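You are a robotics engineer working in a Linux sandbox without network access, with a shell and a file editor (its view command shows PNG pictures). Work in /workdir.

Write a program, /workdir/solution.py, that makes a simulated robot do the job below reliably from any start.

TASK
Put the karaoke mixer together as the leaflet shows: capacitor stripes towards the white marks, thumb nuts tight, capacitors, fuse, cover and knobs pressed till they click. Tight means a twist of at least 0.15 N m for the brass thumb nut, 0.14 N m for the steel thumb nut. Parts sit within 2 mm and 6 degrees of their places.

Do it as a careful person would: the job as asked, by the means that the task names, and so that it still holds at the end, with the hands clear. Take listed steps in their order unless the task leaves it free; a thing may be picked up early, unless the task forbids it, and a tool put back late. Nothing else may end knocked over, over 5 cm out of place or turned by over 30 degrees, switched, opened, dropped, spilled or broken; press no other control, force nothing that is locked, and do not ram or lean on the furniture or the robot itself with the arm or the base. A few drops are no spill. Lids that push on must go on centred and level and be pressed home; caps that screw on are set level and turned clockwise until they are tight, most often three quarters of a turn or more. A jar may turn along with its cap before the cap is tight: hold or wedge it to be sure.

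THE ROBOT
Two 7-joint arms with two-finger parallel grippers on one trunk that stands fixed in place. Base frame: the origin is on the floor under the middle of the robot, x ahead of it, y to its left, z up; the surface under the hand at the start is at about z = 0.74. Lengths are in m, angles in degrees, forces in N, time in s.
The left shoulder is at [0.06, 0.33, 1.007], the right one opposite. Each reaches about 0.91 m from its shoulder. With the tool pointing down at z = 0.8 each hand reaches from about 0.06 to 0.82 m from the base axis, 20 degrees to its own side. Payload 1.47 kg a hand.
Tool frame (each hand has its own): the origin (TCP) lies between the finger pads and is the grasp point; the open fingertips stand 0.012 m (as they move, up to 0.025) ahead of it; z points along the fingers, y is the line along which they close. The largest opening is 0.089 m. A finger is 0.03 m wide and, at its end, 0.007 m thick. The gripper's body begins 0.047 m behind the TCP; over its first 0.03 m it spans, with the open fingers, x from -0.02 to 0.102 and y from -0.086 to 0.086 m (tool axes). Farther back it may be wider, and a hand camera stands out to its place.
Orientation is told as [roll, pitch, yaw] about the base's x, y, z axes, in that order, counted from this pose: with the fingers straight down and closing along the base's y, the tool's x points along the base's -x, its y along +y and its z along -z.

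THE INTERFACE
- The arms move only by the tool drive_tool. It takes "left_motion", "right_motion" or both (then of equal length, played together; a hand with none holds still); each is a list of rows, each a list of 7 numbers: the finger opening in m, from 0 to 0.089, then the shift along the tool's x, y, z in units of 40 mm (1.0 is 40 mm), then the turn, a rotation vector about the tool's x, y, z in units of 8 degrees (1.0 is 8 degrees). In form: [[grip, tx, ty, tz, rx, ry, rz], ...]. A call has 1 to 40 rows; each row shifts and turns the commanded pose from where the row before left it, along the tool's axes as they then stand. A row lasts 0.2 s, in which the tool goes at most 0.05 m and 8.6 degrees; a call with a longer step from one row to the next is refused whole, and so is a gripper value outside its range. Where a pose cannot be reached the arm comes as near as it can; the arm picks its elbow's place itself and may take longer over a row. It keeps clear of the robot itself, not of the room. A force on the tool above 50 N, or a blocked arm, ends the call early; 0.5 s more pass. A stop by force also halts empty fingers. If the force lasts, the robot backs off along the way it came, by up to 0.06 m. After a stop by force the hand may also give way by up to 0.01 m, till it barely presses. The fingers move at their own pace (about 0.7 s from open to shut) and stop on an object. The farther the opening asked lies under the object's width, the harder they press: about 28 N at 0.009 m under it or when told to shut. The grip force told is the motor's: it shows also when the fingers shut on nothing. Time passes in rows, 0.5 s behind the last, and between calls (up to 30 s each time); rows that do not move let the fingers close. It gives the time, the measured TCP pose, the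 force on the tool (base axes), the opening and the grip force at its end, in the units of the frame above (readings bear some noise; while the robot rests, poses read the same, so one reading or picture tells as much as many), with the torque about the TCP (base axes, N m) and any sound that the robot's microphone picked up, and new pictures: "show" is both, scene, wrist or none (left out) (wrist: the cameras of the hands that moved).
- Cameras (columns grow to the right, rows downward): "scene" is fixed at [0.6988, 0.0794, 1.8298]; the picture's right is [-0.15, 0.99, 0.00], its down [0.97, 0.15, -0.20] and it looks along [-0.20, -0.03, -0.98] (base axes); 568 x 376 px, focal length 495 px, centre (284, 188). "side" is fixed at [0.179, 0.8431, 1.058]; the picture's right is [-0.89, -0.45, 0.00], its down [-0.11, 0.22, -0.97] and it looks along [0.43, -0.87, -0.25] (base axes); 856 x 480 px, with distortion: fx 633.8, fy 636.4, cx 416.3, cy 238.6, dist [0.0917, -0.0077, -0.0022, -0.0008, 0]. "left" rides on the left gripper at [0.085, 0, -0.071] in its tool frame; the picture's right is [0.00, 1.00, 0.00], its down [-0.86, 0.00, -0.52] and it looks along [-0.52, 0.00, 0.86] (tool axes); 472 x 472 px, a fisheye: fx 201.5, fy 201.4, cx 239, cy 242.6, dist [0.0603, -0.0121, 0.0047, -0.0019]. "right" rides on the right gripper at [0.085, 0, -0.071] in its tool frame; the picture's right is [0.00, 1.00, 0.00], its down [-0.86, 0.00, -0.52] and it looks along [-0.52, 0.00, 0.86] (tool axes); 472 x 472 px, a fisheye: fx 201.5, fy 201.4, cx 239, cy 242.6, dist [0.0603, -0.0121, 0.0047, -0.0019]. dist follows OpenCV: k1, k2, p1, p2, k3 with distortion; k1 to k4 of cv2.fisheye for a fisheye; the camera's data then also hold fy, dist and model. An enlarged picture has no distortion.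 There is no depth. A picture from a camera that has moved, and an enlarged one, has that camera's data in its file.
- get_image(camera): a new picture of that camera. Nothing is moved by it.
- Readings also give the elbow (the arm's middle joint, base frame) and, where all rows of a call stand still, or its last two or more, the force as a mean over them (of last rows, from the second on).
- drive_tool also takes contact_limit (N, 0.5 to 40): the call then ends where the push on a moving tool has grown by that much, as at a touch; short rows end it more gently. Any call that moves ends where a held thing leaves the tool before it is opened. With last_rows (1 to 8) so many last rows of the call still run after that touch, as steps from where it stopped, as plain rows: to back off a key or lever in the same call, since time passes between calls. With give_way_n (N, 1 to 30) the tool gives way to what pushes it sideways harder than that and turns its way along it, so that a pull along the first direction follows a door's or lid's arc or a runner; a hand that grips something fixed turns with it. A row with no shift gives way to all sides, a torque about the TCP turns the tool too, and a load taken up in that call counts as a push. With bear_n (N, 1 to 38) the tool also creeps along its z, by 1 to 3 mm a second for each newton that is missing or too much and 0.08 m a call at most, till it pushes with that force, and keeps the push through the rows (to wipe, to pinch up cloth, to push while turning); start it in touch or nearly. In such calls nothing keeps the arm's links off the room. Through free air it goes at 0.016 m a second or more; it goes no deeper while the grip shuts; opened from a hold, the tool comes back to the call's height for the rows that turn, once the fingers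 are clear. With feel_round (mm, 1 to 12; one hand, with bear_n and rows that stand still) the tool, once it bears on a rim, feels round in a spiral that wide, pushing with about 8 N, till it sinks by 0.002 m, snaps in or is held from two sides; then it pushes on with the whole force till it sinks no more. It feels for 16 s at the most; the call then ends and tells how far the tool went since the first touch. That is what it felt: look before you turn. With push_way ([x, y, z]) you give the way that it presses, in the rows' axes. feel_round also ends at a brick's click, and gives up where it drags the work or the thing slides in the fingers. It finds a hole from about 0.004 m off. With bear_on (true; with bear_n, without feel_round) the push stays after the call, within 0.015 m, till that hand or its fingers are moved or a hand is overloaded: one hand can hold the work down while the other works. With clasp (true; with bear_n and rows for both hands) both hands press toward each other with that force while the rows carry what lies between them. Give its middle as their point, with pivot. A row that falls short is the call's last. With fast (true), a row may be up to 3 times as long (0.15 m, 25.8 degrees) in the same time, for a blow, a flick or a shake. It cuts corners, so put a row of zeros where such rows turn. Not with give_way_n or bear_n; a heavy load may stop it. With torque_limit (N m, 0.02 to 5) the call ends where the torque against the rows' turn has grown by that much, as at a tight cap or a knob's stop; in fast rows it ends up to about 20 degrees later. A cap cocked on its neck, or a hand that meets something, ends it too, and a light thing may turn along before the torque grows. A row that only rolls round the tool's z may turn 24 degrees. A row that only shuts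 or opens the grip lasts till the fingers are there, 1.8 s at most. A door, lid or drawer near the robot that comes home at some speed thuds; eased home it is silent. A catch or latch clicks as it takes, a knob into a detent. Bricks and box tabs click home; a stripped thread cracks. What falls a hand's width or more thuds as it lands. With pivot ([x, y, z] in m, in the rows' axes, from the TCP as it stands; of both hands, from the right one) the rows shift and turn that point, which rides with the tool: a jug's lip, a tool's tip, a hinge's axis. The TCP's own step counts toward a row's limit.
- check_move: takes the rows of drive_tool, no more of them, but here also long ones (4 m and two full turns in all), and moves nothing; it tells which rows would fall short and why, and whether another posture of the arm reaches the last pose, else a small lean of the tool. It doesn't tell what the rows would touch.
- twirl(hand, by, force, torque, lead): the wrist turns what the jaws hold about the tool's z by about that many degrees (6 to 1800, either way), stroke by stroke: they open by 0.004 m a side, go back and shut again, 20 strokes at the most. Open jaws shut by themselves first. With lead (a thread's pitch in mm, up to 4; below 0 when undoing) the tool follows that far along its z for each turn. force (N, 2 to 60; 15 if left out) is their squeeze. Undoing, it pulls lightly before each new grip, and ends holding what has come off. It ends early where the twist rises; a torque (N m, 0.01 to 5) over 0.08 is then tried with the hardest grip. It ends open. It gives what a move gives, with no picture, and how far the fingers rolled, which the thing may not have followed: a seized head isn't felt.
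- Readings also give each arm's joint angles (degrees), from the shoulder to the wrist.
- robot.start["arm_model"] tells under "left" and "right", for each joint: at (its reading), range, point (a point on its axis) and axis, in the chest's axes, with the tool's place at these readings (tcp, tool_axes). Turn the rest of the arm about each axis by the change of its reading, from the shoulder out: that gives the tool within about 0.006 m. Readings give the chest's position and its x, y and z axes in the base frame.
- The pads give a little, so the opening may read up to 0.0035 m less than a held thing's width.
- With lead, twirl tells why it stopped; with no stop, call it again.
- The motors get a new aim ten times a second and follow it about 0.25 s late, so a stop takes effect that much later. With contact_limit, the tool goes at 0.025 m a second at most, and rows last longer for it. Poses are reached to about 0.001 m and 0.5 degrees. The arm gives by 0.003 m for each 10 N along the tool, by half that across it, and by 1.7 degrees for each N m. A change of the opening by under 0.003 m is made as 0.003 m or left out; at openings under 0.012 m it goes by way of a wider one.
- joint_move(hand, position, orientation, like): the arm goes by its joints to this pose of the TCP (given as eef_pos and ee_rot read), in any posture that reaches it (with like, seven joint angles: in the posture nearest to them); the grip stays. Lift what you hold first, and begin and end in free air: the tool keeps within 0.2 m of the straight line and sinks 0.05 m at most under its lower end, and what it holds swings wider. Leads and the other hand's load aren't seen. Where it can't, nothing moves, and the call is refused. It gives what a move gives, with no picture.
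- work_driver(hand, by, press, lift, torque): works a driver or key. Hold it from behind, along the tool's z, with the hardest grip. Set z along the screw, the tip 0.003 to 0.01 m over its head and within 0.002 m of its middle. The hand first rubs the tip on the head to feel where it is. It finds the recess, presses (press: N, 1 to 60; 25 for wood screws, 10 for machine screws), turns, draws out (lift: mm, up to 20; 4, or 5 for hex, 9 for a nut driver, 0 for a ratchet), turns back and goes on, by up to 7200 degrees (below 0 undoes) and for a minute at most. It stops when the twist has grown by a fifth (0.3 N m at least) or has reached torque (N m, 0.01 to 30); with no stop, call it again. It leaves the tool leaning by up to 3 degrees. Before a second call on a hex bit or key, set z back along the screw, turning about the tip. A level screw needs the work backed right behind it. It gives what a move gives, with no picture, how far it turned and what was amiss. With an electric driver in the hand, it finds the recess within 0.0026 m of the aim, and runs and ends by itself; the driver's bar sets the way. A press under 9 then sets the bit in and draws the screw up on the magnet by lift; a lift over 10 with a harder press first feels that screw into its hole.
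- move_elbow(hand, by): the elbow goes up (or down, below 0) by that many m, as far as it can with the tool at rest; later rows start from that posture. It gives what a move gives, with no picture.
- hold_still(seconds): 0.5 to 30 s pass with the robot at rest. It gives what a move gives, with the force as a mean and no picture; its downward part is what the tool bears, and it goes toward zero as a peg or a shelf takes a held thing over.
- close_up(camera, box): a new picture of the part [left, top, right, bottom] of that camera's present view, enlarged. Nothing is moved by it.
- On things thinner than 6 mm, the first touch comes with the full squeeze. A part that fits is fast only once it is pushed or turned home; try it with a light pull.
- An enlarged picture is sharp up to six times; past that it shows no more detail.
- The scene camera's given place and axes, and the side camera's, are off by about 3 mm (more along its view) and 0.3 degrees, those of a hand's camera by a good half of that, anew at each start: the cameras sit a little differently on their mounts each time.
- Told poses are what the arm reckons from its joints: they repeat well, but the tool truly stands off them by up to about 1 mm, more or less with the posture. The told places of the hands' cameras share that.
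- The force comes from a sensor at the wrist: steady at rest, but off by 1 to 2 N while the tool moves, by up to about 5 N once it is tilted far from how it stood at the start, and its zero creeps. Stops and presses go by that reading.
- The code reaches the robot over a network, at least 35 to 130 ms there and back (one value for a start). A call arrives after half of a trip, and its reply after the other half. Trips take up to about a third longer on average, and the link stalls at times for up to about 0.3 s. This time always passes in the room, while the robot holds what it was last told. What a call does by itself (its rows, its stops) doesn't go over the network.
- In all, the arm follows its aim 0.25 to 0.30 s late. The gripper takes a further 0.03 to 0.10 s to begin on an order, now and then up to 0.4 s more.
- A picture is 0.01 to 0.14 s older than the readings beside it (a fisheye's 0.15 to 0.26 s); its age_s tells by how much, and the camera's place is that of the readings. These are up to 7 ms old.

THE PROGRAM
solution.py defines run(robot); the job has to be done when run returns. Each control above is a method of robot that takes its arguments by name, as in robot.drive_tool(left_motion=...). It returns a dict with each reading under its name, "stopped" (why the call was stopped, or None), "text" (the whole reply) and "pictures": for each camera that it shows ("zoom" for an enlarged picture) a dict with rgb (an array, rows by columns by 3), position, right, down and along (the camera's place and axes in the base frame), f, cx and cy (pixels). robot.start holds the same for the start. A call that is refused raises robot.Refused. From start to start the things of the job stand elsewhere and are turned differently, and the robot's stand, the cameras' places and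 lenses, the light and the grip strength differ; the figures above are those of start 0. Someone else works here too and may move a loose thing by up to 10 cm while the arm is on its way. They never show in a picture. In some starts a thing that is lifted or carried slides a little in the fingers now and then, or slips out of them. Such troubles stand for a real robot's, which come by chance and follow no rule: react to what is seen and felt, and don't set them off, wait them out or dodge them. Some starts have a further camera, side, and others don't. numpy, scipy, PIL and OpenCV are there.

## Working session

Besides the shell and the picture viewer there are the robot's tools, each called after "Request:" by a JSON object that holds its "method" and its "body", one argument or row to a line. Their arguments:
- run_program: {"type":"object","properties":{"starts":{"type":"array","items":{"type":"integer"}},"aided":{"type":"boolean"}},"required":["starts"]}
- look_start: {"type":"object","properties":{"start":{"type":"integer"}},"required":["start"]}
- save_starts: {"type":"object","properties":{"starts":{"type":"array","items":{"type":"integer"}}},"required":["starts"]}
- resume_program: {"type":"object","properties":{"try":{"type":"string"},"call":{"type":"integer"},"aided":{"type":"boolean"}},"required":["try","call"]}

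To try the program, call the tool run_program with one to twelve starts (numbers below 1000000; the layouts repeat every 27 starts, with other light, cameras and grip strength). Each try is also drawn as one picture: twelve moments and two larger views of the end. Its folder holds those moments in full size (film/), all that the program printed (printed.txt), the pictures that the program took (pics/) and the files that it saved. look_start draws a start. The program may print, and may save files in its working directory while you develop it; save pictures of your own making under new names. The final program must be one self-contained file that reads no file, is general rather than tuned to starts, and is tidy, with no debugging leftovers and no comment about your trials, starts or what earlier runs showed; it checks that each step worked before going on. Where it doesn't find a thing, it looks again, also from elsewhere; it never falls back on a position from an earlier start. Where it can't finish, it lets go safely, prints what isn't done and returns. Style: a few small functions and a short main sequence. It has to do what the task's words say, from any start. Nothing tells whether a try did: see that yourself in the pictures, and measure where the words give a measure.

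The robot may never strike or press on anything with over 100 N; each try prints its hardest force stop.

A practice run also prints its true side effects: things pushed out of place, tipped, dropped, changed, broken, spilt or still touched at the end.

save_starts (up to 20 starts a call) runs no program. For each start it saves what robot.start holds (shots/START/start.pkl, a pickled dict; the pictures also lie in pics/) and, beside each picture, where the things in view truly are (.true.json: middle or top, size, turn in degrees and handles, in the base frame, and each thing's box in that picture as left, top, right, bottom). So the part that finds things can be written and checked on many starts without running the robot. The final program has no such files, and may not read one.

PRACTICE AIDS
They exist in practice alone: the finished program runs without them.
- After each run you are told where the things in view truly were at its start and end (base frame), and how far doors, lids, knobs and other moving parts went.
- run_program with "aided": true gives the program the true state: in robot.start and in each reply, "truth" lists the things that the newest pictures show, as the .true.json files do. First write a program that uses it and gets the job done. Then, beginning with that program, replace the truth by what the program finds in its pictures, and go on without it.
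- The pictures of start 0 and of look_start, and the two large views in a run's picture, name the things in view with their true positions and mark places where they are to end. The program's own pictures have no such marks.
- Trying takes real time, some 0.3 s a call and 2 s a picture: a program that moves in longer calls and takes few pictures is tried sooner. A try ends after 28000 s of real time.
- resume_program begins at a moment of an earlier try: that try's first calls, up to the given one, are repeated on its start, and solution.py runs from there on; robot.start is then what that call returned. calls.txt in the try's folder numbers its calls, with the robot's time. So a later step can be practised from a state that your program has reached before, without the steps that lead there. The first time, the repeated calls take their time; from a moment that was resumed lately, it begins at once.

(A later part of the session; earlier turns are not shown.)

```bash
cd /workdir && cat src/e_world.py src/f_plan.py src/g_grasp.py
```

```text
# ---------------------------------------------------------------- the bench

MAP_CORNER, MAP_SIZE = np.array([150, -800]), np.array([1000, 1600])
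PLAIN, FAINT = 0.42, 0.3  # the least agreement at which a thing counts as seen: anywhere, and where it is expected


@dataclass(eq=False)
class Thing:
    kind: Kind
    pose: np.ndarray

    def body(self):
        return self.kind.solids, self.pose

    def region(self, margin=0):
        return apply(self.pose, corners(self.kind.solids) + margin * CUBE)

    def regions(self, margin):
        """What to take pictures of: a small thing as a whole, a long one by halves."""
        region = self.region(margin)
        return [(region + end.mean(0)) / 2 for end in (region[:4], region[4:])] if self.kind.solids[0].half[0] > 50 else [region]


def cells(points):
    x, y = (np.clip(points[..., axis] - MAP_CORNER[axis] + 0.5, 0, MAP_SIZE[axis] - 1).astype(int) for axis in (0, 1))
    return x, y


def relief(bodies):
    """A map of the heights of these bodies (solids, pose) over the bench, with a cell for each mm."""
    shapes = [apply(pose, rims(solid, 2)[:, :3] if solid.round else corners([solid])) for solids, pose in bodies for solid in solids]
    heights = np.zeros(MAP_SIZE, np.float32)
    for points in sorted(shapes, key=lambda points: points[:, 2].max()):
        cv2.fillConvexPoly(heights, cv2.convexHull(np.int32(points[:, 1::-1] - MAP_CORNER[::-1] + 0.5)), points[:, 2].max() - BENCH)
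    return heights


def rests(kind):
    """The ways in which a thing of this kind may rest on the bench."""
    if kind is LEAFLET:
        return [turn(z=-90) @ turn(x=75)]
    return [shift(z=kind.solids[0].half[0]) @ turn(y=90)] if kind is FUSE else [np.eye(4)]


class Bench:
    """The arms, and all that they know of the things before them."""

    def __init__(self, robot):
        self.arms = [Arm(robot, "left"), Arm(robot, "right")]
        self.things, self.backdrop, self.refuted = [], [], []
        self.clutter = np.zeros(MAP_SIZE, np.uint8)
        self.ground = []        # places where things have stood, so that there is bench between them
        self.todo = list(STEPS)
        self.chassis = CHASSIS  # with all that has been fitted to it
        self.span = 375         # how far the kit spreads along the wall from the middle of its leaflet

    def known(self, kind):
        return [thing for thing in self.things if thing.kind is kind]

    @property
    def mixer(self):
        return self.known(self.chassis)[0]

    def tick_off(self):
        """Notes that the first step is done: its part belongs to the mixer from now on."""
        step, mixer = self.todo.pop(0), self.mixer
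        solids = [solid._replace(middle=tuple(np.add(solid.middle, step.seat))) for solid in step.kind.solids]
        self.chassis = mixer.kind = replace(self.chassis, solids=self.chassis.solids + solids)

    def bodies(self, but=None):
        return [thing.body() for thing in self.things if thing is not but and thing.kind is not LEAFLET] + self.backdrop

    def neighbours(self):
        """The room to leave for other leaflets: along the wall on the right, beyond the last part that lies there."""
        if not self.backdrop:
            return []
        (_, leaflet), (_, ground) = self.backdrop
        x, y, _ = apply(inverse(ground), [thing.pose[:3, 3] for thing in self.things]).T
        self.span = x[y > -50].max(initial=self.span)
        return [(SHEET, leaflet @ shift(self.span + middle)) for middle in (260, 680)]

    def missing(self):
        kinds = [self.chassis, LEAFLET] + [step.kind for step in self.todo]
        for thing in self.things + [arm.load for arm in self.arms if arm.load]:
            kinds.remove(thing.kind)
        return kinds

    def vacant(self, place):
        return in_sight(self.bodies(), place + 1500 * UP, np.array([[*place[:2], BENCH - 1]]))[0]

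    def doubt(self, thing):
        """What speaks against a find: it lies far from the kit, or a close look has refuted it before."""
        place = thing.pose[:3, 3]
        refuted = sum(each.kind is thing.kind and length(each.pose[:3, 3] - place) < 15 for each in self.refuted)
        return 0.15 * refuted + max(0, abs(place[1]) - 450) / 1000

    def find(self, kinds, views):
        """Notes the missing things of these kinds that the views show, the surest first."""
        found = [(score, Thing(kind, pose)) for kind in dict.fromkeys(self.missing()) if kind in kinds
                 for rest in rests(kind) for score, pose in search(kind, rest, views, self.vacant)]
        for score, thing in sorted(((score - self.doubt(thing), thing) for score, thing in found), key=lambda each: -each[0]):
            if score > PLAIN and thing.kind in self.missing() and self.vacant(thing.region().mean(0)):
                log("found", thing.kind.name, round(score, 2), thing.pose[:3, 3], round(bearing(thing.pose[:, 1]) - 90))
                self.things.append(thing)
                self.ground += list(thing.region()[:, :2])
                bodies = [thing.body()]
                if thing.kind is LEAFLET:
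                    bodies = self.backdrop = [(SHEET, thing.pose), (WALL, thing.pose @ turn(x=-75))]
                for view in views:
                    view.block(bodies)

    def find_clutter(self, views):
        """Notes where the views show something other than the bench, the known things and their shadows."""
        places = grid(750, 4) + (640, 0, BENCH)
        seen, bare = np.zeros((2, len(places)), bool)
        for view in views:
            shown = np.flatnonzero(view.inside(view.project(places)))
            shown = shown[view.unblocked(places[shown])]
            columns, rows = view.project(places[shown]).astype(int).T
            contrast = cv2.morphologyEx(np.log(view.rgb[..., 1] + 10), cv2.MORPH_GRADIENT, np.ones((5, 5)))
            seen[shown] = True
            bare[shown] |= ((contrast < 0.13) & (view.likeness("pale") > 0.5))[rows, columns]
        self.clutter[:] = 0
        self.clutter[cells(places[seen & ~bare])] = 1
        heights = np.minimum(relief(self.bodies()), 50)
        shaded = (cv2.dilate(heights, np.ones((19, 19))) > 0) | (cv2.blur(heights, (71, 71)) > 6)
        specks = cv2.boxFilter(self.clutter, -1, (21, 21), normalize=False) < 9
        self.clutter = cv2.dilate(self.clutter * ~(shaded | specks), np.ones((13, 13)))


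class Terrain:
    """The obstacles on the bench, with ever wider margins around them."""

    def __init__(self, bench, but=None):
        self.heights, self.clutter = relief(bench.bodies(but) + bench.neighbours()), bench.clutter
        self.ground = bench.ground
        self.margins = [(cv2.dilate(self.heights, cv2.getStructuringElement(cv2.MORPH_ELLIPSE, (size, size))), cost)
                        for size, cost in ((1, 12), (5, 6), (11, 2), (23, 0.6))]

    def has_room(self, kind, pose):
        """Whether a thing of this kind stays clear of all others at this pose."""
        low, high = corners(kind.solids)[[0, -1]]
        where = cells(apply(pose, np.mgrid[low[0]:high[0]:30j, low[1]:high[1]:15j, low[2]:high[2]:2j].T))
        return not ((self.margins[1][0][where] > 1) | (self.clutter[where] > 0)).any()

    def clash(self, poses, points):
        """A cost that grows as these points of a hand or a part near an obstacle, for each of its poses."""
        poses = np.float32(shift(z=-BENCH) @ poses)
        places = np.float32(points) @ poses[:, :3, :3].swapaxes(1, 2) + poses[:, None, :3, 3]
        where, heights = cells(places), places[..., 2]
        costs = sum(cost * np.sqrt(np.maximum(tops[where] - heights, 0).max(1)) for tops, cost in self.margins)
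        return costs + np.sqrt((self.clutter[where] * (heights < 35)).sum(1))


# ---------------------------------------------------------------- getting about

CRUISE = BENCH + 60  # nothing on the bench stands as high


def raised(pose, points):
    return shift(z=max(0, CRUISE - apply(pose, points)[:, 2].min())) @ pose


def lift(arm):
    if apply(arm.pose, arm.bulk())[:, 2].min() < CRUISE - 3:
        arm.move(raised(arm.pose, arm.bulk()), step=15)


def travel(bench, arm, goal):
    """Parks the other arm, then goes up, across and down to the goal, round whatever stands in the way."""
    def route(limit, lean):
        bends = [tool_pose((min(end[0, 3], limit), *end[1:3, 3]), yaw_of(end), lean * lean_of(end)) for end in (arm.pose, goal)]
        return np.array([raised(pose, points) for pose in arm.path([*bends, goal], 25 if arm.load else 40)])

    other = bench.arms[arm.side > 0]
    if goal is not arm.home and not near(other.pose, other.home, 20, 20):
        travel(bench, other, other.home)
    lift(arm)
    arm.raise_elbow()
    points, terrain = arm.bulk(), Terrain(bench)
    routes = [route(limit, lean) for lean in (1, 0.4) for limit in range(950, 400, -60)]
    arm.move(*min(routes, key=lambda poses: (terrain.clash(poses, points) + arm.strain(poses) / 10 + 0.5).sum())[1:], goal)


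def overlook(bench, x, y, regions):
    """Views of these regions from high above this place on the bench, by an empty hand, best that on its side."""
    arm = min(bench.arms, key=lambda arm: (bool(arm.load), -arm.side * y))
    arm.opening = 89
    travel(bench, arm, tool_pose((min(x, 640), y + 135 * arm.side, 1060), 90 * arm.side, (-15 * arm.side, 0, 0)))
    return arm.look(regions, bench.bodies())


def survey(bench, x):
    """Looks over the whole bench, along a line at this x, for all that is missing."""
    views = []
    for y in (425, 250, 75, -425, -250, -75):
        views += overlook(bench, x, y, [(middle, y, BENCH) + CUBE * (165, 165, 0) for middle in (535, 785)])
    bench.find([bench.chassis], views)
    if bench.things and not bench.backdrop:
        bench.find([FACE_PLATE, COVER], views)
        bench.find([LEAFLET], views)
    if bench.backdrop:
        bench.find([FACE_PLATE, COVER, BOARD, TRANSFORMER], views)
        if DISC in bench.missing():  # its hub may have passed for a nut
            bench.things = [thing for thing in bench.things if thing.kind is not STEEL_NUT]
        bench.find(set(bench.missing()) - {STEEL_NUT}, views)
        bench.find([STEEL_NUT], views)
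        bench.find_clutter(views)


def look_for(bench, kind):
    """A thing of this kind; if none is known, looks over the bench, and again from elsewhere."""
    for x in (640, 520, 580, None):
        if bench.known(kind):
            return bench.known(kind)[-1]
        if x:
            survey(bench, x)
    raise DeadEnd(f"no {kind.name} is to be seen")


def look_around(bench, thing):
    """Looks for a thing of this kind all round this one's place."""
    views = overlook(bench, *thing.pose[:2, 3], [region.mean(0) + CUBE * (135, 135, 0) for region in thing.regions(40)])
    bench.find([thing.kind], views)


def recheck(bench, thing):
    """Forgets a thing that is no longer seen at its place, and looks for it anew."""
    bench.things.remove(thing)
    if thing.kind is not bench.chassis:
        bench.refuted.append(thing)
    look_around(bench, thing)


def calibrate(bench):
    """Finds how each hand's camera truly sits on its mount, from the fingertips seen before two backgrounds."""
    for arm in bench.arms:
        sights, error = arm.look_at_tips(), 0 * UP
        travel(bench, arm, arm.home)
        sights += arm.look_at_tips()
        for step in (1, 0.5, 0.25, 0.1):
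            shifts = error + lattice(10, step)
            error = shifts[sum(view.darkness(tip, shifts, step) for tip, view in sights).argmax()]
        arm.mount = shift(*-error) @ arm.mount
        log("calibrated", arm.name, error, [view.darkness(tip, error[None], 0.3)[0].round(2) for tip, view in sights])


# ---------------------------------------------------------------- choosing a grasp

Grasp = namedtuple("Grasp", "tool width approach opening cost")  # the tool's poses are in the part's frame
Plan = namedtuple("Plan", "cost arm grasp goal direct")
NO_PLAN = Plan(np.inf, None, None, None, False)
PITCHES = (0, -1, 1, -4, 4, -8, 8, -15, 15, -22, 22, -30, 30, 40, 48, 56, 60, 64)
RELAY = 22  # the cost of setting a part down on the way


def upright(pose):
    return pose[2, 2] > 0.7


def tilt(tools):
    return np.degrees(np.arccos(np.clip(-tools[:, 2, 2], -1, 1)))


def pinches(part):
    """The ways in which the fingers can close on a part: a level frame at the grip point, and the width along its y."""
    kind, pose = part.kind, part.pose
    if upright(pose):
        base = shift(*apply(pose, kind.grip)) @ turn(z=bearing(pose[:, 0]))
        ways = [(base @ turn(z=yaw), kind.spans[yaw % 180 == 0]) for yaw in range(0, 360, 90 if kind.symmetry else 15)]
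    else:
        base = shift(*apply(pose, 15 * UP)[:2], part.region()[:, 2].min() + 0.2) @ turn(z=bearing(pose[:, 2]))
        top = corners(kind.solids)[-1, 2]
        ways = [(base @ turn(z=yaw), kind.spans[int(abs(pose[2, 0]) > 0.7)]) for yaw in (0, 180)]
        ways += [(base @ shift(top / 2 - 15) @ turn(z=yaw), top) for yaw in (90, 270)]
    return [(inverse(pose) @ frame, width) for frame, width in ways if width]


def stances(part, width, rough):
    """How the hand may come down on a part: (skew, shift of the fingers, opening).

    Askew it reaches farther and keeps off what stands close behind, but only wide parts then stay true in the grip."""
    yield 0, (0, 0, 0), width + 9
    yield 0, (0, 0, 0), width + 5
    if width > 50:
        for way, skew, play in product((-1, 1), range(0, 25 if rough else 13, 4), (9, 21, 33)):
            angle = np.radians(skew)
            opening = min((width + play) / np.cos(angle) + 8 * angle, 89)
            rise = fingertip(width) - fingertip(opening) + opening / 2 * angle
            up = min(0, 10 - rise)
            aside = (opening / np.cos(angle) - width - 9) / 2 - (15 - up) * np.tan(angle)
            if rise + width / 2 * angle < part.kind.grip[2] + 10:
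                yield from ((way * skew, (along, way * aside, up), opening) for along in ((0, -55, 55) if rough else (0,)))
    elif rough and part.kind.symmetry and upright(part.pose):
        for skew in (-20, -14, -8, 8, 14, 20):
            opening = width + 9 + 0.5 * abs(skew)
            yield skew, (0, 0, opening / 2 * abs(np.radians(skew))), opening


def grasps(part, rough=False):
    """The ways to take a part, with the lowest corner of the fingers a little past its grip point."""
    for level, width in pinches(part):
        for (skew, (along, aside, up), opening), pitch in product(stances(part, width, rough), PITCHES):
            past = 5 if abs(pitch) == 1 else 1.5 / max(np.tan(np.radians(abs(pitch))), 0.1)
            tool = shift(np.sign(pitch) * past) @ turn(y=pitch) @ shift(-15 * np.sign(pitch), 0, fingertip(width)) @ DOWN
            shut, approach = shift(along, 0, up) @ turn(x=-0.7 * skew), shift(along, aside, up) @ turn(x=-skew)
            cost = 0.1 * abs(along) + 0.2 * abs(aside) + 0.6 * abs(skew) + 4 * (abs(pitch) == 1) + 7 * (opening < width + 9)
            yield Grasp(level @ shut @ tool, width, level @ approach @ tool, round(opening), cost)


def picks(bench, terrain, part, ways, goals, lean):
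    """The cheapest (cost, arm, grasp) that take the part and lean the hand so much at most at one of the goals."""
    found = []
    for grasp, arm in product(ways, bench.arms):
        pick = (part.pose @ grasp.approach)[None]
        if (tilt(goals @ grasp.tool) < lean).any() and (strain := arm.strain(pick)[0]) < 100:
            change = np.tanh(length(turn_of(inverse(arm.pose) @ pick[0])) / 30)
            found.append((grasp.cost + strain + change + terrain.clash(pick, skin(grasp.opening))[0], arm, grasp))
    return sorted(found, key=lambda each: each[0])[:120]


def plans(bench, terrain, part, ways, goals, lean):
    """For each goal the cheapest plan that brings the part there by one of these grasps."""
    best = [NO_PLAN] * len(goals)
    for start, arm, grasp in picks(bench, terrain, part, ways, goals, lean):
        places = goals @ grasp.tool
        costs = start + arm.strain(places) + 0.2 * tilt(places)
        for k in np.flatnonzero(costs < [min(plan.cost, 100) for plan in best]):
            cost = costs[k] + terrain.clash(places[[k]], skin(round(grasp.width) + 7))[0]
            best[k] = cheapest([best[k], Plan(cost, arm, grasp, goals[k], False)])
    return sorted((plan for plan in best if plan.arm), key=lambda plan: plan.cost)


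def cheapest(some):
    return min(some, key=lambda plan: plan.cost, default=NO_PLAN)


def seat_plan(bench, terrain, part, step):
    seats = np.array([bench.mixer.pose @ shift(*step.seat) @ turn(z=360 * k / step.turns) for k in range(step.turns)])
    return cheapest(plans(bench, terrain, part, grasps(part), seats, step.lean))._replace(direct=True)


def free_poses(terrain, part):
    """Poses at which the part could be set down on the bare bench, within easy reach."""
    room = cv2.distanceTransform(np.uint8(terrain.heights + terrain.clutter == 0), cv2.DIST_L2, 3)
    spots = np.array(sorted(grid(440, 35), key=length)) + (520, 0, BENCH)
    spots = spots[(room[cells(spots)] > 38) & (Delaunay(terrain.ground).find_simplex(spots[:, :2]) >= 0)]
    poses = (shift(*spot) @ turn(z=yaw) @ rests(part.kind)[0] for spot in spots for yaw in range(0, 360, 30))
    return np.reshape(list(islice((pose for pose in poses if terrain.has_room(part.kind, pose)), 120)), (-1, 4, 4))


def choose(bench, part, step):
    """A plan that brings the part to its seat, or else to a place from which that is easy."""
    terrain = Terrain(bench, part)
    best = seat_plan(bench, terrain, part, step)
    ways = grasps(part, rough=True) if best.cost > RELAY + 5 else []
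    for plan in plans(bench, terrain, part, ways, free_poses(terrain, part), 65):
        if RELAY + plan.cost + 5 < best.cost:
            onward = seat_plan(bench, terrain, Thing(part.kind, plan.goal), step)
            best = cheapest([best, plan._replace(cost=RELAY + plan.cost + onward.cost)])
    if best.cost > 100:
        raise Setback("no hand can get at it")
    log("plan", best.arm.name, round(best.cost, 1), "direct" if best.direct else best.goal[:3, 3], "yaw", round(yaw_of(part.pose @ best.grasp.tool)), round(yaw_of(best.goal @ best.grasp.tool)), "lean", lean_of(part.pose @ best.grasp.approach)[:2], best.grasp.opening)
    return best


def pull_plan(bench):
    """A plan that draws the chassis to where an upright hand reaches all studs; None if it does so now."""
    def strain(pose):
        studs = [apply(pose, step.seat) + 30 * UP for step in STEPS if step.torque]
        return sum(min(arm.strain(tool_pose(stud, 180)) for arm in bench.arms) for stud in studs)

    mixer, terrain, rim = bench.mixer, Terrain(bench, bench.mixer), rims(CHASSIS.solids[0], 4)[:, :3]
    goals = np.array([shift(*way) @ mixer.pose @ turn(z=yaw) for way in grid(42, 7) for yaw in (-8, 0, 8)])
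    goals = goals[[strain(goal) + RELAY < strain(mixer.pose) and terrain.has_room(CHASSIS, goal) for goal in goals]]
    best = cheapest(plan._replace(cost=plan.cost + strain(plan.goal) + terrain.clash(plan.goal[None], rim)[0])
                    for plan in plans(bench, terrain, mixer, grasps(mixer), goals, 30))
    return best if best.cost < 100 else None
```

```bash
cd /workdir && cat src/h_steps.py; ls dev; cat dev/build.sh dev/final.sh dev/sum.sh
```

```text
# ---------------------------------------------------------------- handling the parts

def inspect(bench, arm, thing):
    """Measures a thing from close by. If it is not there, looks around for it."""
    score, pose = sharpen(thing.kind, thing.pose, arm.look(thing.regions(14), bench.bodies(thing)), 3, 5)
    log("inspect", thing.kind.name, round(score, 2), (pose - thing.pose)[:3, 3], turn_of(pose @ inverse(thing.pose))[2].round(1))
    if score < thing.kind.sure:
        recheck(bench, thing)
        raise Setback(f"the {thing.kind.name} is not where it was seen")
    thing.pose = pose


def hover(bench, part, planner):
    """Brings a hand over a part and measures it from there; gives the plan that the planner then has for it."""
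    plan = planner()
    for _ in range(3):
        arm, before = plan.arm, part.pose @ plan.grasp.approach
        arm.opening = max(plan.grasp.opening, 66)
        travel(bench, arm, shift(z=CRUISE - BENCH - part.kind.grip[2] / 2) @ before)
        inspect(bench, arm, part)
        plan = planner() or plan
        if plan.arm is arm and near(before, part.pose @ plan.grasp.approach, 9, 12):
            return plan
    raise Setback("its place stays unclear")


def grip(arm, part, grasp):
    """Goes down round a part and closes the fingers on it; gives the part's pose in the tool's frame."""
    pick = part.pose @ grasp.approach
    depth = part.region()[:, 2].max() - apply(pick, skin(grasp.opening))[:, 2].min()
    arm.opening = grasp.opening
    arm.move(shift(z=min(depth, 25) + 4) @ pick, step=12)
    arm.follow(shift(z=0 if upright(part.pose) else -2.5) @ pick, contact_limit=4)
    log("at pick", (inverse(pick) @ arm.pose)[:3, 3])
    if (arm.pose - pick)[2, 3] > 2.5:
        raise Setback("the fingers met something on the way down")
    arm.set_fingers(grasp.width - 11)
    log("gripped", round(arm.width, 1), grasp.width)
    if not -4 < arm.width - grasp.width < 2 + 0.13 * grasp.width:
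        raise Setback("the fingers did not close on it")
    arm.level = inverse(arm.pose) @ tool_pose(apply(arm.pose, 20 * UP), yaw_of(arm.pose))
    return shift(*(inverse(arm.pose) @ pick)[:3, 3] * (1, 0, 1)) @ inverse(grasp.tool)


def held(arm):
    return Thing(arm.load.kind, arm.pose @ arm.load.pose)


def measure_load(arm, views):
    """Measures how the part sits in the fingers: a long one in full, a small one along the bench that it stood on.

    Gives how far a small one seems to have shifted, as its one view does not tell that from a slide downwards."""
    part, frame, small = held(arm), arm.pose @ arm.level, len(views) == 1
    if small:
        pose = slide(part.kind, part.pose, views, frame, (3, 0, 0.02, 0, 0.05, 0))[1]
    else:
        pose = fit(*part.body(), views, (3, 1, 2, 3, 3, 0.3), frame, (4, 3, 3, *REACHES))
    log("in hand" if part.pose[2, 3] > 750 else "at grip", 0, (inverse(frame) @ (pose - part.pose))[:3, 3], turn_of(inverse(arm.pose) @ pose @ inverse(arm.load.pose)), agreement(part.kind.solids, part.kind.mark, pose, views)[0].round(2), round(arm.width, 1))
    arm.load.pose = inverse(arm.pose) @ pose
    return small * length((pose - part.pose)[:3, 3])


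def let_go(arm):
    arm.load = None
    arm.set_fingers(arm.width + 8)
    lift(arm)


def lower(arm, goal):
    """Goes slowly down to a little under the goal, or to a touch."""
    arm.follow(shift(z=-2) @ goal, step=3, contact_limit=4)
    log("lowered", (arm.pose - goal)[:3, 3])


def push(arm, force, **options):
    """Builds up this force downwards and eases off again. A hard push aims a little inwards, as the arm gives outwards."""
    inwards = (arm.shoulder - arm.pose[:3, 3]) * (1, 1, 0)
    way = (((0.2 if force > 10 else 0) * inwards / length(inwards) - UP) @ arm.pose[:3, :3]).tolist()
    log("before", arm.pose[:3, 3], REC.last[arm.name + "_force"])
    arm.drive([STILL] * 10, bear_n=force, push_way=way, **options)
    log("bore", force, options, arm.pose[:3, 3], REC.last[arm.name + "_force"])
    arm.drive([STILL] * 4, bear_n=1, push_way=way)
    log("eased", arm.pose[:3, 3], REC.last[arm.name + "_force"])


def set_down(bench, arm, goal):
    """Puts the part in the fingers on the bench."""
    place = goal @ inverse(arm.load.pose)
    travel(bench, arm, shift(z=35) @ place)
    lower(arm, shift(z=-10) @ place)
    bench.things.append(Thing(arm.load.kind, goal))
    let_go(arm)


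def fetch(bench, step):
    """Takes the part for a step in a grip that suits its seat; gives the arm, and the seat on the mixer."""
    for _ in range(4):
        part = look_for(bench, step.kind)
        plan = hover(bench, part, lambda: choose(bench, part, step))
        plan.arm.load = Thing(part.kind, grip(plan.arm, part, plan.grasp))
        bench.things.remove(part)
        if plan.direct:
            measure_load(plan.arm, plan.arm.look(held(plan.arm).regions(12)))
            return plan.arm, inverse(bench.mixer.pose) @ plan.goal
        set_down(bench, plan.arm, plan.goal)
    raise Setback("no grip on it suits its seat")


def free_hands(bench):
    """Looks for a part that has fallen, sets down one that is still held, and lifts the hands clear."""
    for arm in bench.arms:
        if arm.load and not arm.holds():
            lost, arm.load = Thing(arm.load.kind, arm.pose @ arm.load.pose), None
            look_around(bench, lost)
        elif arm.load:
            terrain = Terrain(bench)
            goals = free_poses(terrain, arm.load)
            places = goals @ inverse(arm.load.pose)
            set_down(bench, arm, goals[(arm.strain(places) + terrain.clash(places, skin(round(arm.width) + 7))).argmin()])
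        elif arm.pose[2, 3] < CRUISE + 10:
            let_go(arm)


# ---------------------------------------------------------------- fitting the parts

def measure_mixer(bench, views, part):
    """The pose of the mixer as these views show it, with this part before it; None if they do not show it."""
    mixer, views = bench.mixer, [view.behind([part.body()]) for view in views]
    score, pose = sharpen(replace(mixer.kind, mark=None), mixer.pose, views, 5, 5)
    log("mixer", round(score, 2), (pose - mixer.pose)[:3, 3], turn_of(pose @ inverse(mixer.pose))[2].round(1))
    if score < FAINT:
        return None
    mixer.pose = pose
    return fit(*mixer.body(), views, (3, 3, 2, 0.01, 0.01, 2))


def line_up(bench, arm, step, seat):
    """Measures the part in the fingers and the mixer, and brings one just over the other.

    Gives the tool's pose for the part at home. A wide part is first held aside, as it would hide the mixer."""
    gap = step.entry - step.seat[2]
    aside = -90 if step.kind.spans[1] > 50 else 0
    travel(bench, arm, shift(aside, 0, gap + 8) @ bench.mixer.pose @ seat @ inverse(arm.load.pose))
    views = arm.look([*held(arm).regions(12), bench.mixer.region()], bench.bodies(bench.mixer))
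    if measure_load(arm, views[:-1]) > 0.9:
        raise Setback("it has slid in the fingers")
    mixer = measure_mixer(bench, views, held(arm))
    if mixer is None:
        recheck(bench, bench.mixer)
        raise Setback("the mixer is not where it was seen")
    goal = mixer @ seat @ inverse(arm.load.pose)
    arm.move(shift(z=gap + 8) @ goal, shift(z=gap + 2) @ goal, step=5)
    return goal


def sink(arm, step, goal):
    """Brings the part in the fingers down into its seat, with a push and by feeling round if it needs that."""
    def is_in():
        return arm.clicks or (arm.pose - goal)[2, 3] < (8.5 if step.torque else 1.8)

    arm.clicks = 0
    lower(arm, goal)
    for options in ({}, {}, {"feel_round": 3}):
        if not is_in():
            push(arm, step.force or 8, **options)
        if not is_in():
            lower(arm, shift(z=(goal - arm.pose)[2, 3]) @ arm.pose)
    log("SUNK", arm.clicks, (arm.pose - goal)[:3, 3])
    if not is_in():
        raise Setback("it does not go into its seat")
    if step.force and not arm.clicks:
        push(arm, step.force)


def screw(arm, step, goal):
    """Turns a thumb nut down until the twist reaches the step's torque."""
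    arm.load = None
    for _ in range(6):
        reply = arm.read(arm.robot.twirl(hand=arm.name, by=720, force=15, torque=step.torque, lead=0.6))
        log("twirled", (arm.pose - goal)[:3, 3], yaw_of(arm.pose).round(), yaw_of(goal).round(), arm.roll, arm.width)
        if "rose to the torque" in reply["text"]:
            return
        arm.opening = step.kind.spans[0] + 9
        arm.move(shift(z=1.5) @ goal)
    raise Setback("it does not get tight")


def press_top(bench, arm, step, seat):
    """Presses on the top of a part at its seat, with shut fingers, until it clicks."""
    top, yaw = apply(bench.mixer.pose @ seat, corners(step.kind.solids)[-1] * UP), yaw_of(arm.pose)
    arm.opening = 0
    travel(bench, arm, tool_pose(top + 38 * UP, yaw))
    lower(arm, tool_pose(top + 24 * UP, yaw))
    push(arm, 34)
    log("top press", arm.clicks, arm.pose[2, 3] - top[2] - 24)
    lift(arm)
    if not arm.clicks:
        raise Setback("it does not click")


def is_seated(bench, arm, step, seat):
    """Whether a picture from where the hand is shows the part at its seat."""
    kind, part = step.kind, Thing(step.kind, bench.mixer.pose @ seat)
    views = arm.look([*part.regions(14), bench.mixer.region()], bench.bodies(bench.mixer))
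    mixer = measure_mixer(bench, views, part)
    home = part.pose if mixer is None else mixer @ seat
    score, pose = slide(kind, home, views[:-1], home, (0.1, 0.1, 3, 0.1, 0.1, 1 if kind.symmetry else 0))
    log("CHECK", kind.name, 0, (inverse(home) @ pose)[:3, 3], turn_of(inverse(home) @ pose), score.round(2))
    return score > FAINT and near(pose, home, 3.5, 8)


def confirm(bench, arm, step, seat):
    """Makes sure that the part is at its seat; looks a second time from another side if in doubt."""
    arm.opening = 66
    for swing in (0, 70 if arm.roll < 180 else -70):
        arm.move(shift(z=10) @ (tool_pose(arm.pose[:3, 3], yaw_of(arm.pose) + swing) if swing else arm.pose))
        if is_seated(bench, arm, step, seat):
            return
    raise Setback("it is not to be seen at its seat")


def install(bench):
    """Fetches the part for the next step, seats it and checks that it is home."""
    step = bench.todo[0]
    log("=====", step.kind.name, save(bench))
    look_for(bench, bench.chassis)
    arm, seat = fetch(bench, step)
    goal = line_up(bench, arm, step, seat)
    sink(arm, step, goal)
    if step.torque:
        screw(arm, step, goal)
    let_go(arm)
    if step.force and not arm.clicks:
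        press_top(bench, arm, step, seat)
    confirm(bench, arm, step, seat)
    bench.tick_off()


def prepare(bench):
    """Looks over the bench, and draws the chassis nearer by its middle rib if its studs are too far off."""
    look_for(bench, LEAFLET)
    look_for(bench, CHASSIS)
    log("missing", [k.name for k in bench.missing()], save(bench))
    if pull_plan(bench):
        plan = hover(bench, bench.mixer, lambda: pull_plan(bench))
        log("pull", (plan.goal - bench.mixer.pose)[:3, 3], plan.cost)
        arm, hold = plan.arm, grip(plan.arm, bench.mixer, plan.grasp)
        goal = plan.goal @ inverse(hold)
        arm.follow(shift(z=3) @ arm.pose, shift(z=3) @ goal, goal, contact_limit=25)
        log("pulled", (arm.pose - goal)[:3, 3], REC.last[arm.name + "_force"])
        bench.mixer.pose = shift(*(arm.pose - goal)[:2, 3]) @ plan.goal
        let_go(arm)
        inspect(bench, arm, bench.mixer)


def park(bench):
    for arm in sorted(bench.arms, key=lambda arm: arm.pose[2, 3]):
        travel(bench, arm, arm.home)


def attempt(robot, bench, action):
    """Does the action with free hands, and tries again after a setback; tells whether it worked."""
    for tries_left in range(8, -1, -1):
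        try:
            free_hands(bench)
            action(bench)
            return True
        except (Setback, robot.Refused) as setback:
            log("SETBACK", setback)
            if isinstance(setback, DeadEnd) or not tries_left:
                print("Cannot go on:", setback)
                return False
            for arm in bench.arms:
                arm.shunned.append(arm.aim)


def run(robot):
    bench = Bench(robot)
    going = attempt(robot, bench, calibrate) and attempt(robot, bench, prepare)
    while going and bench.todo:
        going = attempt(robot, bench, install)
    attempt(robot, bench, park)
    log("END", len(bench.todo))
    print("Not done: " + ", ".join(step.kind.name for step in bench.todo) if bench.todo else "The mixer is put together.")
D7.pkl
D8.pkl
__pycache__
arm0.py
ba.py
ba2.py
ba3.py
ba4.py
ba5.py
build.sh
calls.py
drops.py
final.sh
lib.py
mk.py
models0.py
mont.py
off.py
ortho.py
pics.py
rec.py
resume.py
rimfit.py
rng.sh
sec.sh
slides.py
src_v0
src_v1
src_v2
src_v3
src_v4
st
stats.py
sub.py
sum.sh
t1.py
table.py
tf.py
tf.sh
tp.py
why.py
cd /workdir; cat src/*.py dev/rec.py > solution.py
cat >> solution.py <<'X'
_run=run
def run(robot):
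    try: _run(Rec(robot))
    except Exception:
        import traceback;traceback.print_exc(file=sys.stdout)
X
[ -n "$1" ] && cat $1 >> solution.py; python3 -m py_compile solution.py
cd /workdir; cat src/*.py | grep -v '^ *log(' > solution.py; python3 -m py_compile solution.py && grep -n 'REC\|log(\|save(' solution.py | grep -v 'np.log'; wc -l solution.py
for d in /workdir/runs/$1*; do echo "## ${d##*start}"; grep -h "SETBACK\|END\|top press\|missing \['\|Error\|Cannot\|thud\|crack\|pull\|force\b" $d/log.txt | cut -c1-110; done
```

```bash
cd /workdir && cat dev/off.py dev/sub.py dev/rec.py; ls /tmp/X2.pkl; tail -45 solution.py
```

```text
import pickle,glob,sys,time
def src():
    return ''.join(open(f).read() for f in sorted(glob.glob('/workdir/src/*.py')))
exec(src())
np.set_printoptions(precision=2,suppress=True,linewidth=170)
def recs(run):
    f=open(glob.glob(f'/workdir/runs/{run}*/rec.pkl')[0] if not run.endswith('.pkl') else run,'rb');out=[]
    while 1:
        try: out.append(pickle.load(f))
        except (EOFError,pickle.UnpicklingError): return out
def mont(ims,cols,sc=1,out='/workdir/pics/m.png'):
    h=max(i.shape[0] for i in ims);w=max(i.shape[1] for i in ims)
    ims=[np.pad(i,((0,h-i.shape[0]),(0,w-i.shape[1]),(0,0))) for i in ims]
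    ims=[cv2.resize(i,None,fx=sc,fy=sc,interpolation=cv2.INTER_AREA) for i in ims]
    while len(ims)%cols: ims.append(ims[0]*0)
    cv2.imwrite(out,np.vstack([np.hstack(ims[i:i+cols]) for i in range(0,len(ims),cols)]))
def bgr(rgb): return np.ascontiguousarray(np.clip(rgb,0,255)[...,::-1].astype(np.uint8))
def draw(v,bodies,im=None,col=(0,0,255),sp=1.5):
    im=bgr(v.rgb) if im is None else im
    for S,T in bodies:
        for u in v.project(apply(T,outline(S,apply(inverse(T),v.eye),sp)[0])): cv2.circle(im,tuple((u*16).astype(int)),11,col,-1,cv2.LINE_AA,4)
    return im
def ray(pic,u,v):
    T=camera_pose(pic);return T[:3,3],T[:3,:3]@[(u-pic['cx'])/pic['f'],(v-pic['cy'])/pic['f'],1]
def onz(pic,u,v,z=740):
    e,d=ray(pic,u,v);return e+d*(z-e[2])/d[2]
class Fake:
    def __init__(s,R): s.R=R;s.start=R[0][2]
    def close_up(s,**k): return s.q.pop(0)
def survey_views(run):
    R=recs(run);f=Fake(R);out=[];extra=[]
    for n in('left','right'):
        a=Arm(f,n);L=[]
        for name,k,r in R[1:]:
            if name=='drive_tool': a.read(r)
            if name=='close_up' and k['camera']==n: L.append((r,a.pose.copy()))
        vs=[View(r['pictures']['zoom'],a.correction,[(hand(a.width),p)]) for r,p in L];out+=vs[-6:-2];extra.append((a,vs[:-6],vs[-2:]))
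    T={}
    for r in R:
        for t in r[2].get('truth') or []: T[t['name'],tuple(t['centre'])]=t
    return out,list(T.values()),extra
def true_of(kind,T): return [t for t in T if t['name'].endswith(kind.name)]
def cal(vs,T,ex,far=False):
    t=true_of(CHASSIS,T)[0];C=shift(*np.multiply(t['centre'][:2],1e3),740)@turn(z=t['yaw']);out=[]
    for i,(a,v,_) in enumerate(ex):
        X,C2=calibrate(C,v);out.append(np.r_[X[:3,3],turn_of(X),C2[:2,3]-C[:2,3],turn_of(C2@inverse(C))[2],[agreement(CHASSIS.solids,'green',C2,[u])[0] for u in v]])
        for u in vs[4*i:4*i+4]:u.correct(X)
    return out
def log(*a):
    if VERBOSE: print(*a)
VERBOSE=0
KINDS={k.name:k for k in list(globals().values()) if isinstance(k,Kind)}
def bench_from(state,start=None):
    start=start or pickle.load(open('/workdir/shots/0/start.pkl','rb'))
    b=Bench(Fake([('start',{},start)]));b.things=[Thing(KINDS[n],p) for n,p in state[0]];b.clutter=state[1]
    L=[t for t in b.things if t.kind is LEAFLET][0];b.backdrop=[(SHEET,L.pose),(WALL,L.pose@turn(x=-75))];b.ground=[p for t in b.things for p in t.region()[:,:2]]
    for a in b.arms:a.pose=a.home.copy();a.roll=a.roll_at(a.pose)
    return b
def mapim(b):
    h=relief(b.bodies());im=cv2.applyColorMap(np.uint8(np.clip(h*4+30*(h>0),0,255)),cv2.COLORMAP_VIRIDIS);im[b.clutter>0]=(0,0,255);return im[150:850,100:1500][::-1,::-1].copy()
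import functools,os
RR=functools.cache(recs)
def state(run,n):
    d=glob.glob(f'/workdir/runs/{run}*')[0];fs=[f for f in sorted(glob.glob(d+'/state*.pkl'))];fs=[f for f in fs if int(f[-8:-4])<=n] or fs[:1]
    return pickle.load(open(fs[-1],'rb'))
def arm_at(run,n,name=None):
    R=RR(run);name=name or R[n][1]['camera'];a=Arm(Fake(R),name)
    a.read([r for _,_,r in R[:n+1] if name+'_eef_pos' in r][-1]);c=state(run,n)[2][name=='right'];a.mount=c if c[0,3]>50 else MOUNTS.get((run[-3:],name),a.mount@c);return a
def view_at(run,n):
    a=arm_at(run,n);p=RR(run)[n][2]['pictures']['zoom'];return View(p,a.pose@a.mount,[(hand(a.width),a.pose)])
def pic(run,n):
    im=bgr(RR(run)[n][2]['pictures']['zoom']['rgb']);cv2.putText(im,f'{run[-3:]}:{n}',(2,16),0,.6,(0,255,255),1);return im
def mixer_at(run,n,views,fitted=()):
    P=state(run,n)[0][0][1];K=replace(CHASSIS,solids=CHASSIS.solids+[x._replace(middle=tuple(np.add(x.middle,st.seat))) for st in fitted for x in st.kind.solids])
    q,P=sharpen(K,P,views,5,2);return K,P,fit(K.solids,P,views,(3,3,2,.01,.01,2))
def zoomed(v,bodies,c,half,size=378):
    u=v.project(c);k=size/(2*half/v.pixel_size(c));w=copy(v);M=np.array([[k,0,size/2-k*u[0]],[0,k,size/2-k*u[1]]])
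    w.rgb=cv2.warpAffine(v.rgb,M,(size,size),flags=cv2.INTER_CUBIC);w.matrix=v.matrix@np.vstack([M,[0,0,1]]).T
    return draw(w,bodies,bgr(255*(np.clip(w.rgb,0,255)/255)**.6),sp=1.2)
import re
def events(run,key):
    "(call number, step name, line) of the log lines that begin with key"
    k=None
    for l in open(glob.glob(f'/workdir/runs/{run}*/log.txt')[0]):
        if '=====' in l:k=l.split('=====')[1].strip()
        if l.startswith('[') and l.split('] ',1)[1].startswith(key): yield int(l[1:].split()[0]),k,l.split('] ',1)[1].strip()
def runs(*ps): return [d.split('/')[-1] for p in ps for d in sorted(glob.glob(f'/workdir/runs/{p}*'))]
def bench_at(run,n):
    st=state(run,n);b=bench_from(st)
    while len(b.todo)>st[3]:b.tick_off()
    return b
def truth_at(run,n,name):
    for _,_,r in RR(run)[n::-1]:
        T=[t for t in r.get('truth') or [] if name in t['name']]
        if T:return T
RR=functools.lru_cache(2)(recs)
def resurvey(run):
    "the bench after the first survey, with the clutter found anew"
    b=bench_at(run,50);R=RR(run);vs=[view_at(run,i).behind(b.bodies()) for i in [i for i,(n,k,r) in enumerate(R[:49]) if n=='close_up'][:12]]
    b.find_clutter(vs);return b,vs
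MOUNTS=pickle.load(open('/tmp/X2.pkl','rb'))
def sub(f,a,b):
    import glob
    f=glob.glob('/workdir/src/'+f+'*')[0];s=open(f).read();assert s.count(a)==1,(f,a,s.count(a));open(f,'w').write(s.replace(a,b))
def put(f,name,text):
    "replace the top-level def/class (or method, if text is indented) of that name"
    import glob,re
    f=glob.glob('/workdir/src/'+f+'*')[0];s=open(f).read();ind=' '*(len(text)-len(text.lstrip(' ')))
    m=re.search(rf'^{ind}(def|class) {name}\b.*\n(({ind} .*)?\n)*',s,re.M);assert m,name
    tail=m.group(0)[len(m.group(0).rstrip('\n')):]
    open(f,'w').write(s[:m.start()]+(text.rstrip('\n')+tail if text.strip() else '')+s[m.end():])
import pickle,sys,time
np.set_printoptions(precision=1,suppress=True,linewidth=170,legacy='1.25')
class Rec:
    def __init__(s,robot):
        global REC
        REC=s;s.r=robot;s.start=robot.start;s.Refused=robot.Refused;s.f=open('rec.pkl','wb');s.n=0;s.t=robot.start.get('time_s',0);s.truth=robot.start.get('truth');s.last=robot.start
        pickle.dump(('start',{},dict(robot.start)),s.f)
    def __getattr__(s,name):
        if name.startswith('__'): raise AttributeError(name)
        def call(**k):
            r=getattr(s.r,name)(**k);s.n+=1;s.t=r.get('time_s',s.t);s.last=r
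            if r.get('truth'):s.truth=r['truth']
            pickle.dump((name,k,dict(r)),s.f);s.f.flush()
            ls=[l[:110] for l in r['text'].split('\n') if not l.startswith(('time','left_','right_','chest','left joints','right joints','stops so far')) and 'changed by as much' not in l and 'mean' not in l]
            if ls and name not in('close_up','get_image'): log('   >',name,'|'.join(ls))
            return r
        return call
def log(*a): print(f'[{REC.n} {REC.t:.0f}]',*a)
sys.stdout=open('log.txt','w',buffering=1)
def save(b):
    pickle.dump(([(t.kind.name,t.pose) for t in b.things],b.clutter,[a.mount for a in b.arms],len(b.todo),[a.opening for a in b.arms]),open(f'state{REC.n:04d}.pkl','wb'));return ''
/tmp/X2.pkl
    attempt(robot, bench, park)
    log("END", len(bench.todo))
    print("Not done: " + ", ".join(step.kind.name for step in bench.todo) if bench.todo else "The mixer is put together.")
import pickle,sys,time
np.set_printoptions(precision=1,suppress=True,linewidth=170,legacy='1.25')
class Rec:
    def __init__(s,robot):
        global REC
        REC=s;s.r=robot;s.start=robot.start;s.Refused=robot.Refused;s.f=open('rec.pkl','wb');s.n=0;s.t=robot.start.get('time_s',0);s.truth=robot.start.get('truth');s.last=robot.start
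        pickle.dump(('start',{},dict(robot.start)),s.f)
    def __getattr__(s,name):
        if name.startswith('__'): raise AttributeError(name)
        def call(**k):
            r=getattr(s.r,name)(**k);s.n+=1;s.t=r.get('time_s',s.t);s.last=r
            if r.get('truth'):s.truth=r['truth']
            pickle.dump((name,k,dict(r)),s.f);s.f.flush()
            ls=[l[:110] for l in r['text'].split('\n') if not l.startswith(('time','left_','right_','chest','left joints','right joints','stops so far')) and 'changed by as much' not in l and 'mean' not in l]
            if ls and name not in('close_up','get_image'): log('   >',name,'|'.join(ls))
            return r
        return call
def log(*a): print(f'[{REC.n} {REC.t:.0f}]',*a)
sys.stdout=open('log.txt','w',buffering=1)
def save(b):
    pickle.dump(([(t.kind.name,t.pose) for t in b.things],b.clutter,[a.mount for a in b.arms],len(b.todo),[a.opening for a in b.arms]),open(f'state{REC.n:04d}.pkl','wb'));return ''
_run=run
def run(robot):
    try: _run(Rec(robot))
    except Exception:
        import traceback;traceback.print_exc(file=sys.stdout)
def _run(robot):
    import os
    rng=np.random.default_rng(int(os.getcwd()[-3:]))
    b=Bench(robot);calibrate(b);prepare(b)
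    kinds=[[CAPACITOR,KNOB,STEEL_NUT,DISC,RADIO,BOARD],[CAPACITOR,HEAT_SINK,BRASS_NUT,BIG_KNOB,KNOB,FACE_PLATE],[KNOB,CAPACITOR,FUSE,STEEL_NUT,TRANSFORMER,COVER]][int(os.getcwd()[-3:])%3]
    for j,kind in enumerate(kinds):
        try:
            step=[s for s in STEPS if s.kind is kind][0];arm,seat=fetch(b,step)
            if j<2: P=shift(z=60)@free_poses(Terrain(b),arm.load)[36*j];P[:3,:3]=held(arm).pose[:3,:3]
            else: P=shift(*apply(b.mixer.pose,(rng.uniform(-100,100),rng.uniform(-55,30),60)));P[:3,:3]=(b.mixer.pose@seat@turn(z=rng.uniform(-25,25)))[:3,:3]
            G=P@inverse(arm.load.pose);travel(b,arm,shift(-25,0,0)@G);lost=Thing(kind,P);arm.load=None;arm.opening=round(arm.width+10);arm.follow(shift(15,0,0)@G,step=20)
            x,y=P[:2,3];n=[]
            for dx,dy in((0,-150),(0,150),(-200,0)):
                v=overlook(b,max(400,min(x,640)+dx),y+dy,[r.mean(0)*(1,1,0)+BENCH*UP+CUBE*(135,135,0) for r in lost.regions(40)]);n+=list(range(REC.n-len(v)+1,REC.n+1))
            log('DROP',kind.name,'|',*n,save(b))
        except Setback as e: log('SETBACK',e);free_hands(b)
```

```bash
cd /workdir && grep -h "DROP" runs/026_start*/log.txt | head -70; cat dev/drops.py; ls runs | tail -30 | tr '\n' ' '
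```

```text
[65 104] DROP capacitor | 56 62 65 
[87 134] DROP black knob | 81 84 87 
[113 178] DROP steel thumb nut | 105 109 113 
[138 217] DROP clamp disc | 130 135 138 
[161 255] DROP radio module | 154 158 161 
[189 293] DROP tone board | 178 179 183 184 188 189 
[110 190] DROP brass thumb nut | 102 106 110 
[132 221] DROP silver knob | 124 128 132 
[168 267] DROP face plate | 157 158 162 163 167 168 
[66 103] DROP black knob | 58 63 66 
[104 167] DROP fuse | 94 99 104 
[141 232] DROP steel thumb nut | 133 137 141 
[165 270] DROP transformer | 158 162 165 
[193 307] DROP cover | 182 183 187 188 192 193 
[65 105] DROP capacitor | 57 62 65 
[126 212] DROP steel thumb nut | 117 122 126 
[152 262] DROP clamp disc | 143 148 152 
[172 294] DROP radio module | 166 169 172 
[201 334] DROP tone board | 190 191 195 196 200 201 
[70 114] DROP black knob | 61 66 70 
[92 148] DROP capacitor | 86 89 92 
[151 234] DROP fuse | 143 148 151 
[174 270] DROP steel thumb nut | 166 170 174 
[198 309] DROP transformer | 191 195 198 
[226 344] DROP cover | 215 216 220 221 225 226 
[63 102] DROP capacitor | 55 60 63 
[87 144] DROP heat sink | 79 84 87 
[108 175] DROP brass thumb nut | 102 105 108 
[128 203] DROP silver knob | 122 125 128 
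[149 234] DROP black knob | 143 146 149 
[179 279] DROP face plate | 168 169 173 174 178 179 
[63 98] DROP black knob | 55 60 63 
[86 134] DROP capacitor | 78 82 86 
[108 164] DROP fuse | 102 105 108 
[135 205] DROP steel thumb nut | 125 130 135 
[161 245] DROP transformer | 152 157 161 
[186 270] DROP cover | 177 178 181 182 185 186 
[66 99] DROP capacitor | 56 61 66 
[106 163] DROP steel thumb nut | 97 101 106 
[131 205] DROP clamp disc | 123 128 131 
[172 264] DROP tone board | 160 161 166 167 171 172 
exec(open('/workdir/dev/off.py').read())
for run in runs(*sys.argv[1:]):
    if not os.path.exists(f'/workdir/runs/{run}/log.txt'):continue
    for n,k,l in events(run,'SETBACK'):
        if 'left the fingers' not in l:continue
        R=RR(run);r=R[n][2];h='left' if 'left_motion' in R[n][1] else 'right';row=re.findall(r'stopped in row (\d+)',r['text'])
        g=max(i for i in range(n) if len(R[i][1].get(h+'_motion',[]))==1);P=np.multiply(r[h+'_eef_pos'],1e3);G=np.multiply(R[g][2][h+'_eef_pos'],1e3)
        T=[t for i in range(n+1,min(n+8,len(R))) for t in R[i][2].get('truth') or [] if k.split()[-1] in t['name']]
        t=min(T,key=lambda t:length(np.multiply(t['centre'],1e3)[:2]-P[:2])) if T else {}
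        print(run[:3],run[-3:],n,k,'row',*row,'of',len(R[n][1][h+'_motion']),'from grip',(P-G).round(),'tilt',t.get('tilt'),t.get('foot_top_z'))
023_start175 023_start176 023_start179 023_start180 023_start181 023_start183 023_start184 023_start188 024_start183 025_start191 025_start193 025_start198 025_start201 025_start202 025_start203 025_start206 025_start207 025_start208 025_start210 025_start211 025_start215 026_start108 026_start109 026_start110 026_start111 026_start113 026_start115 026_start118 026_start119 026_start123 
```

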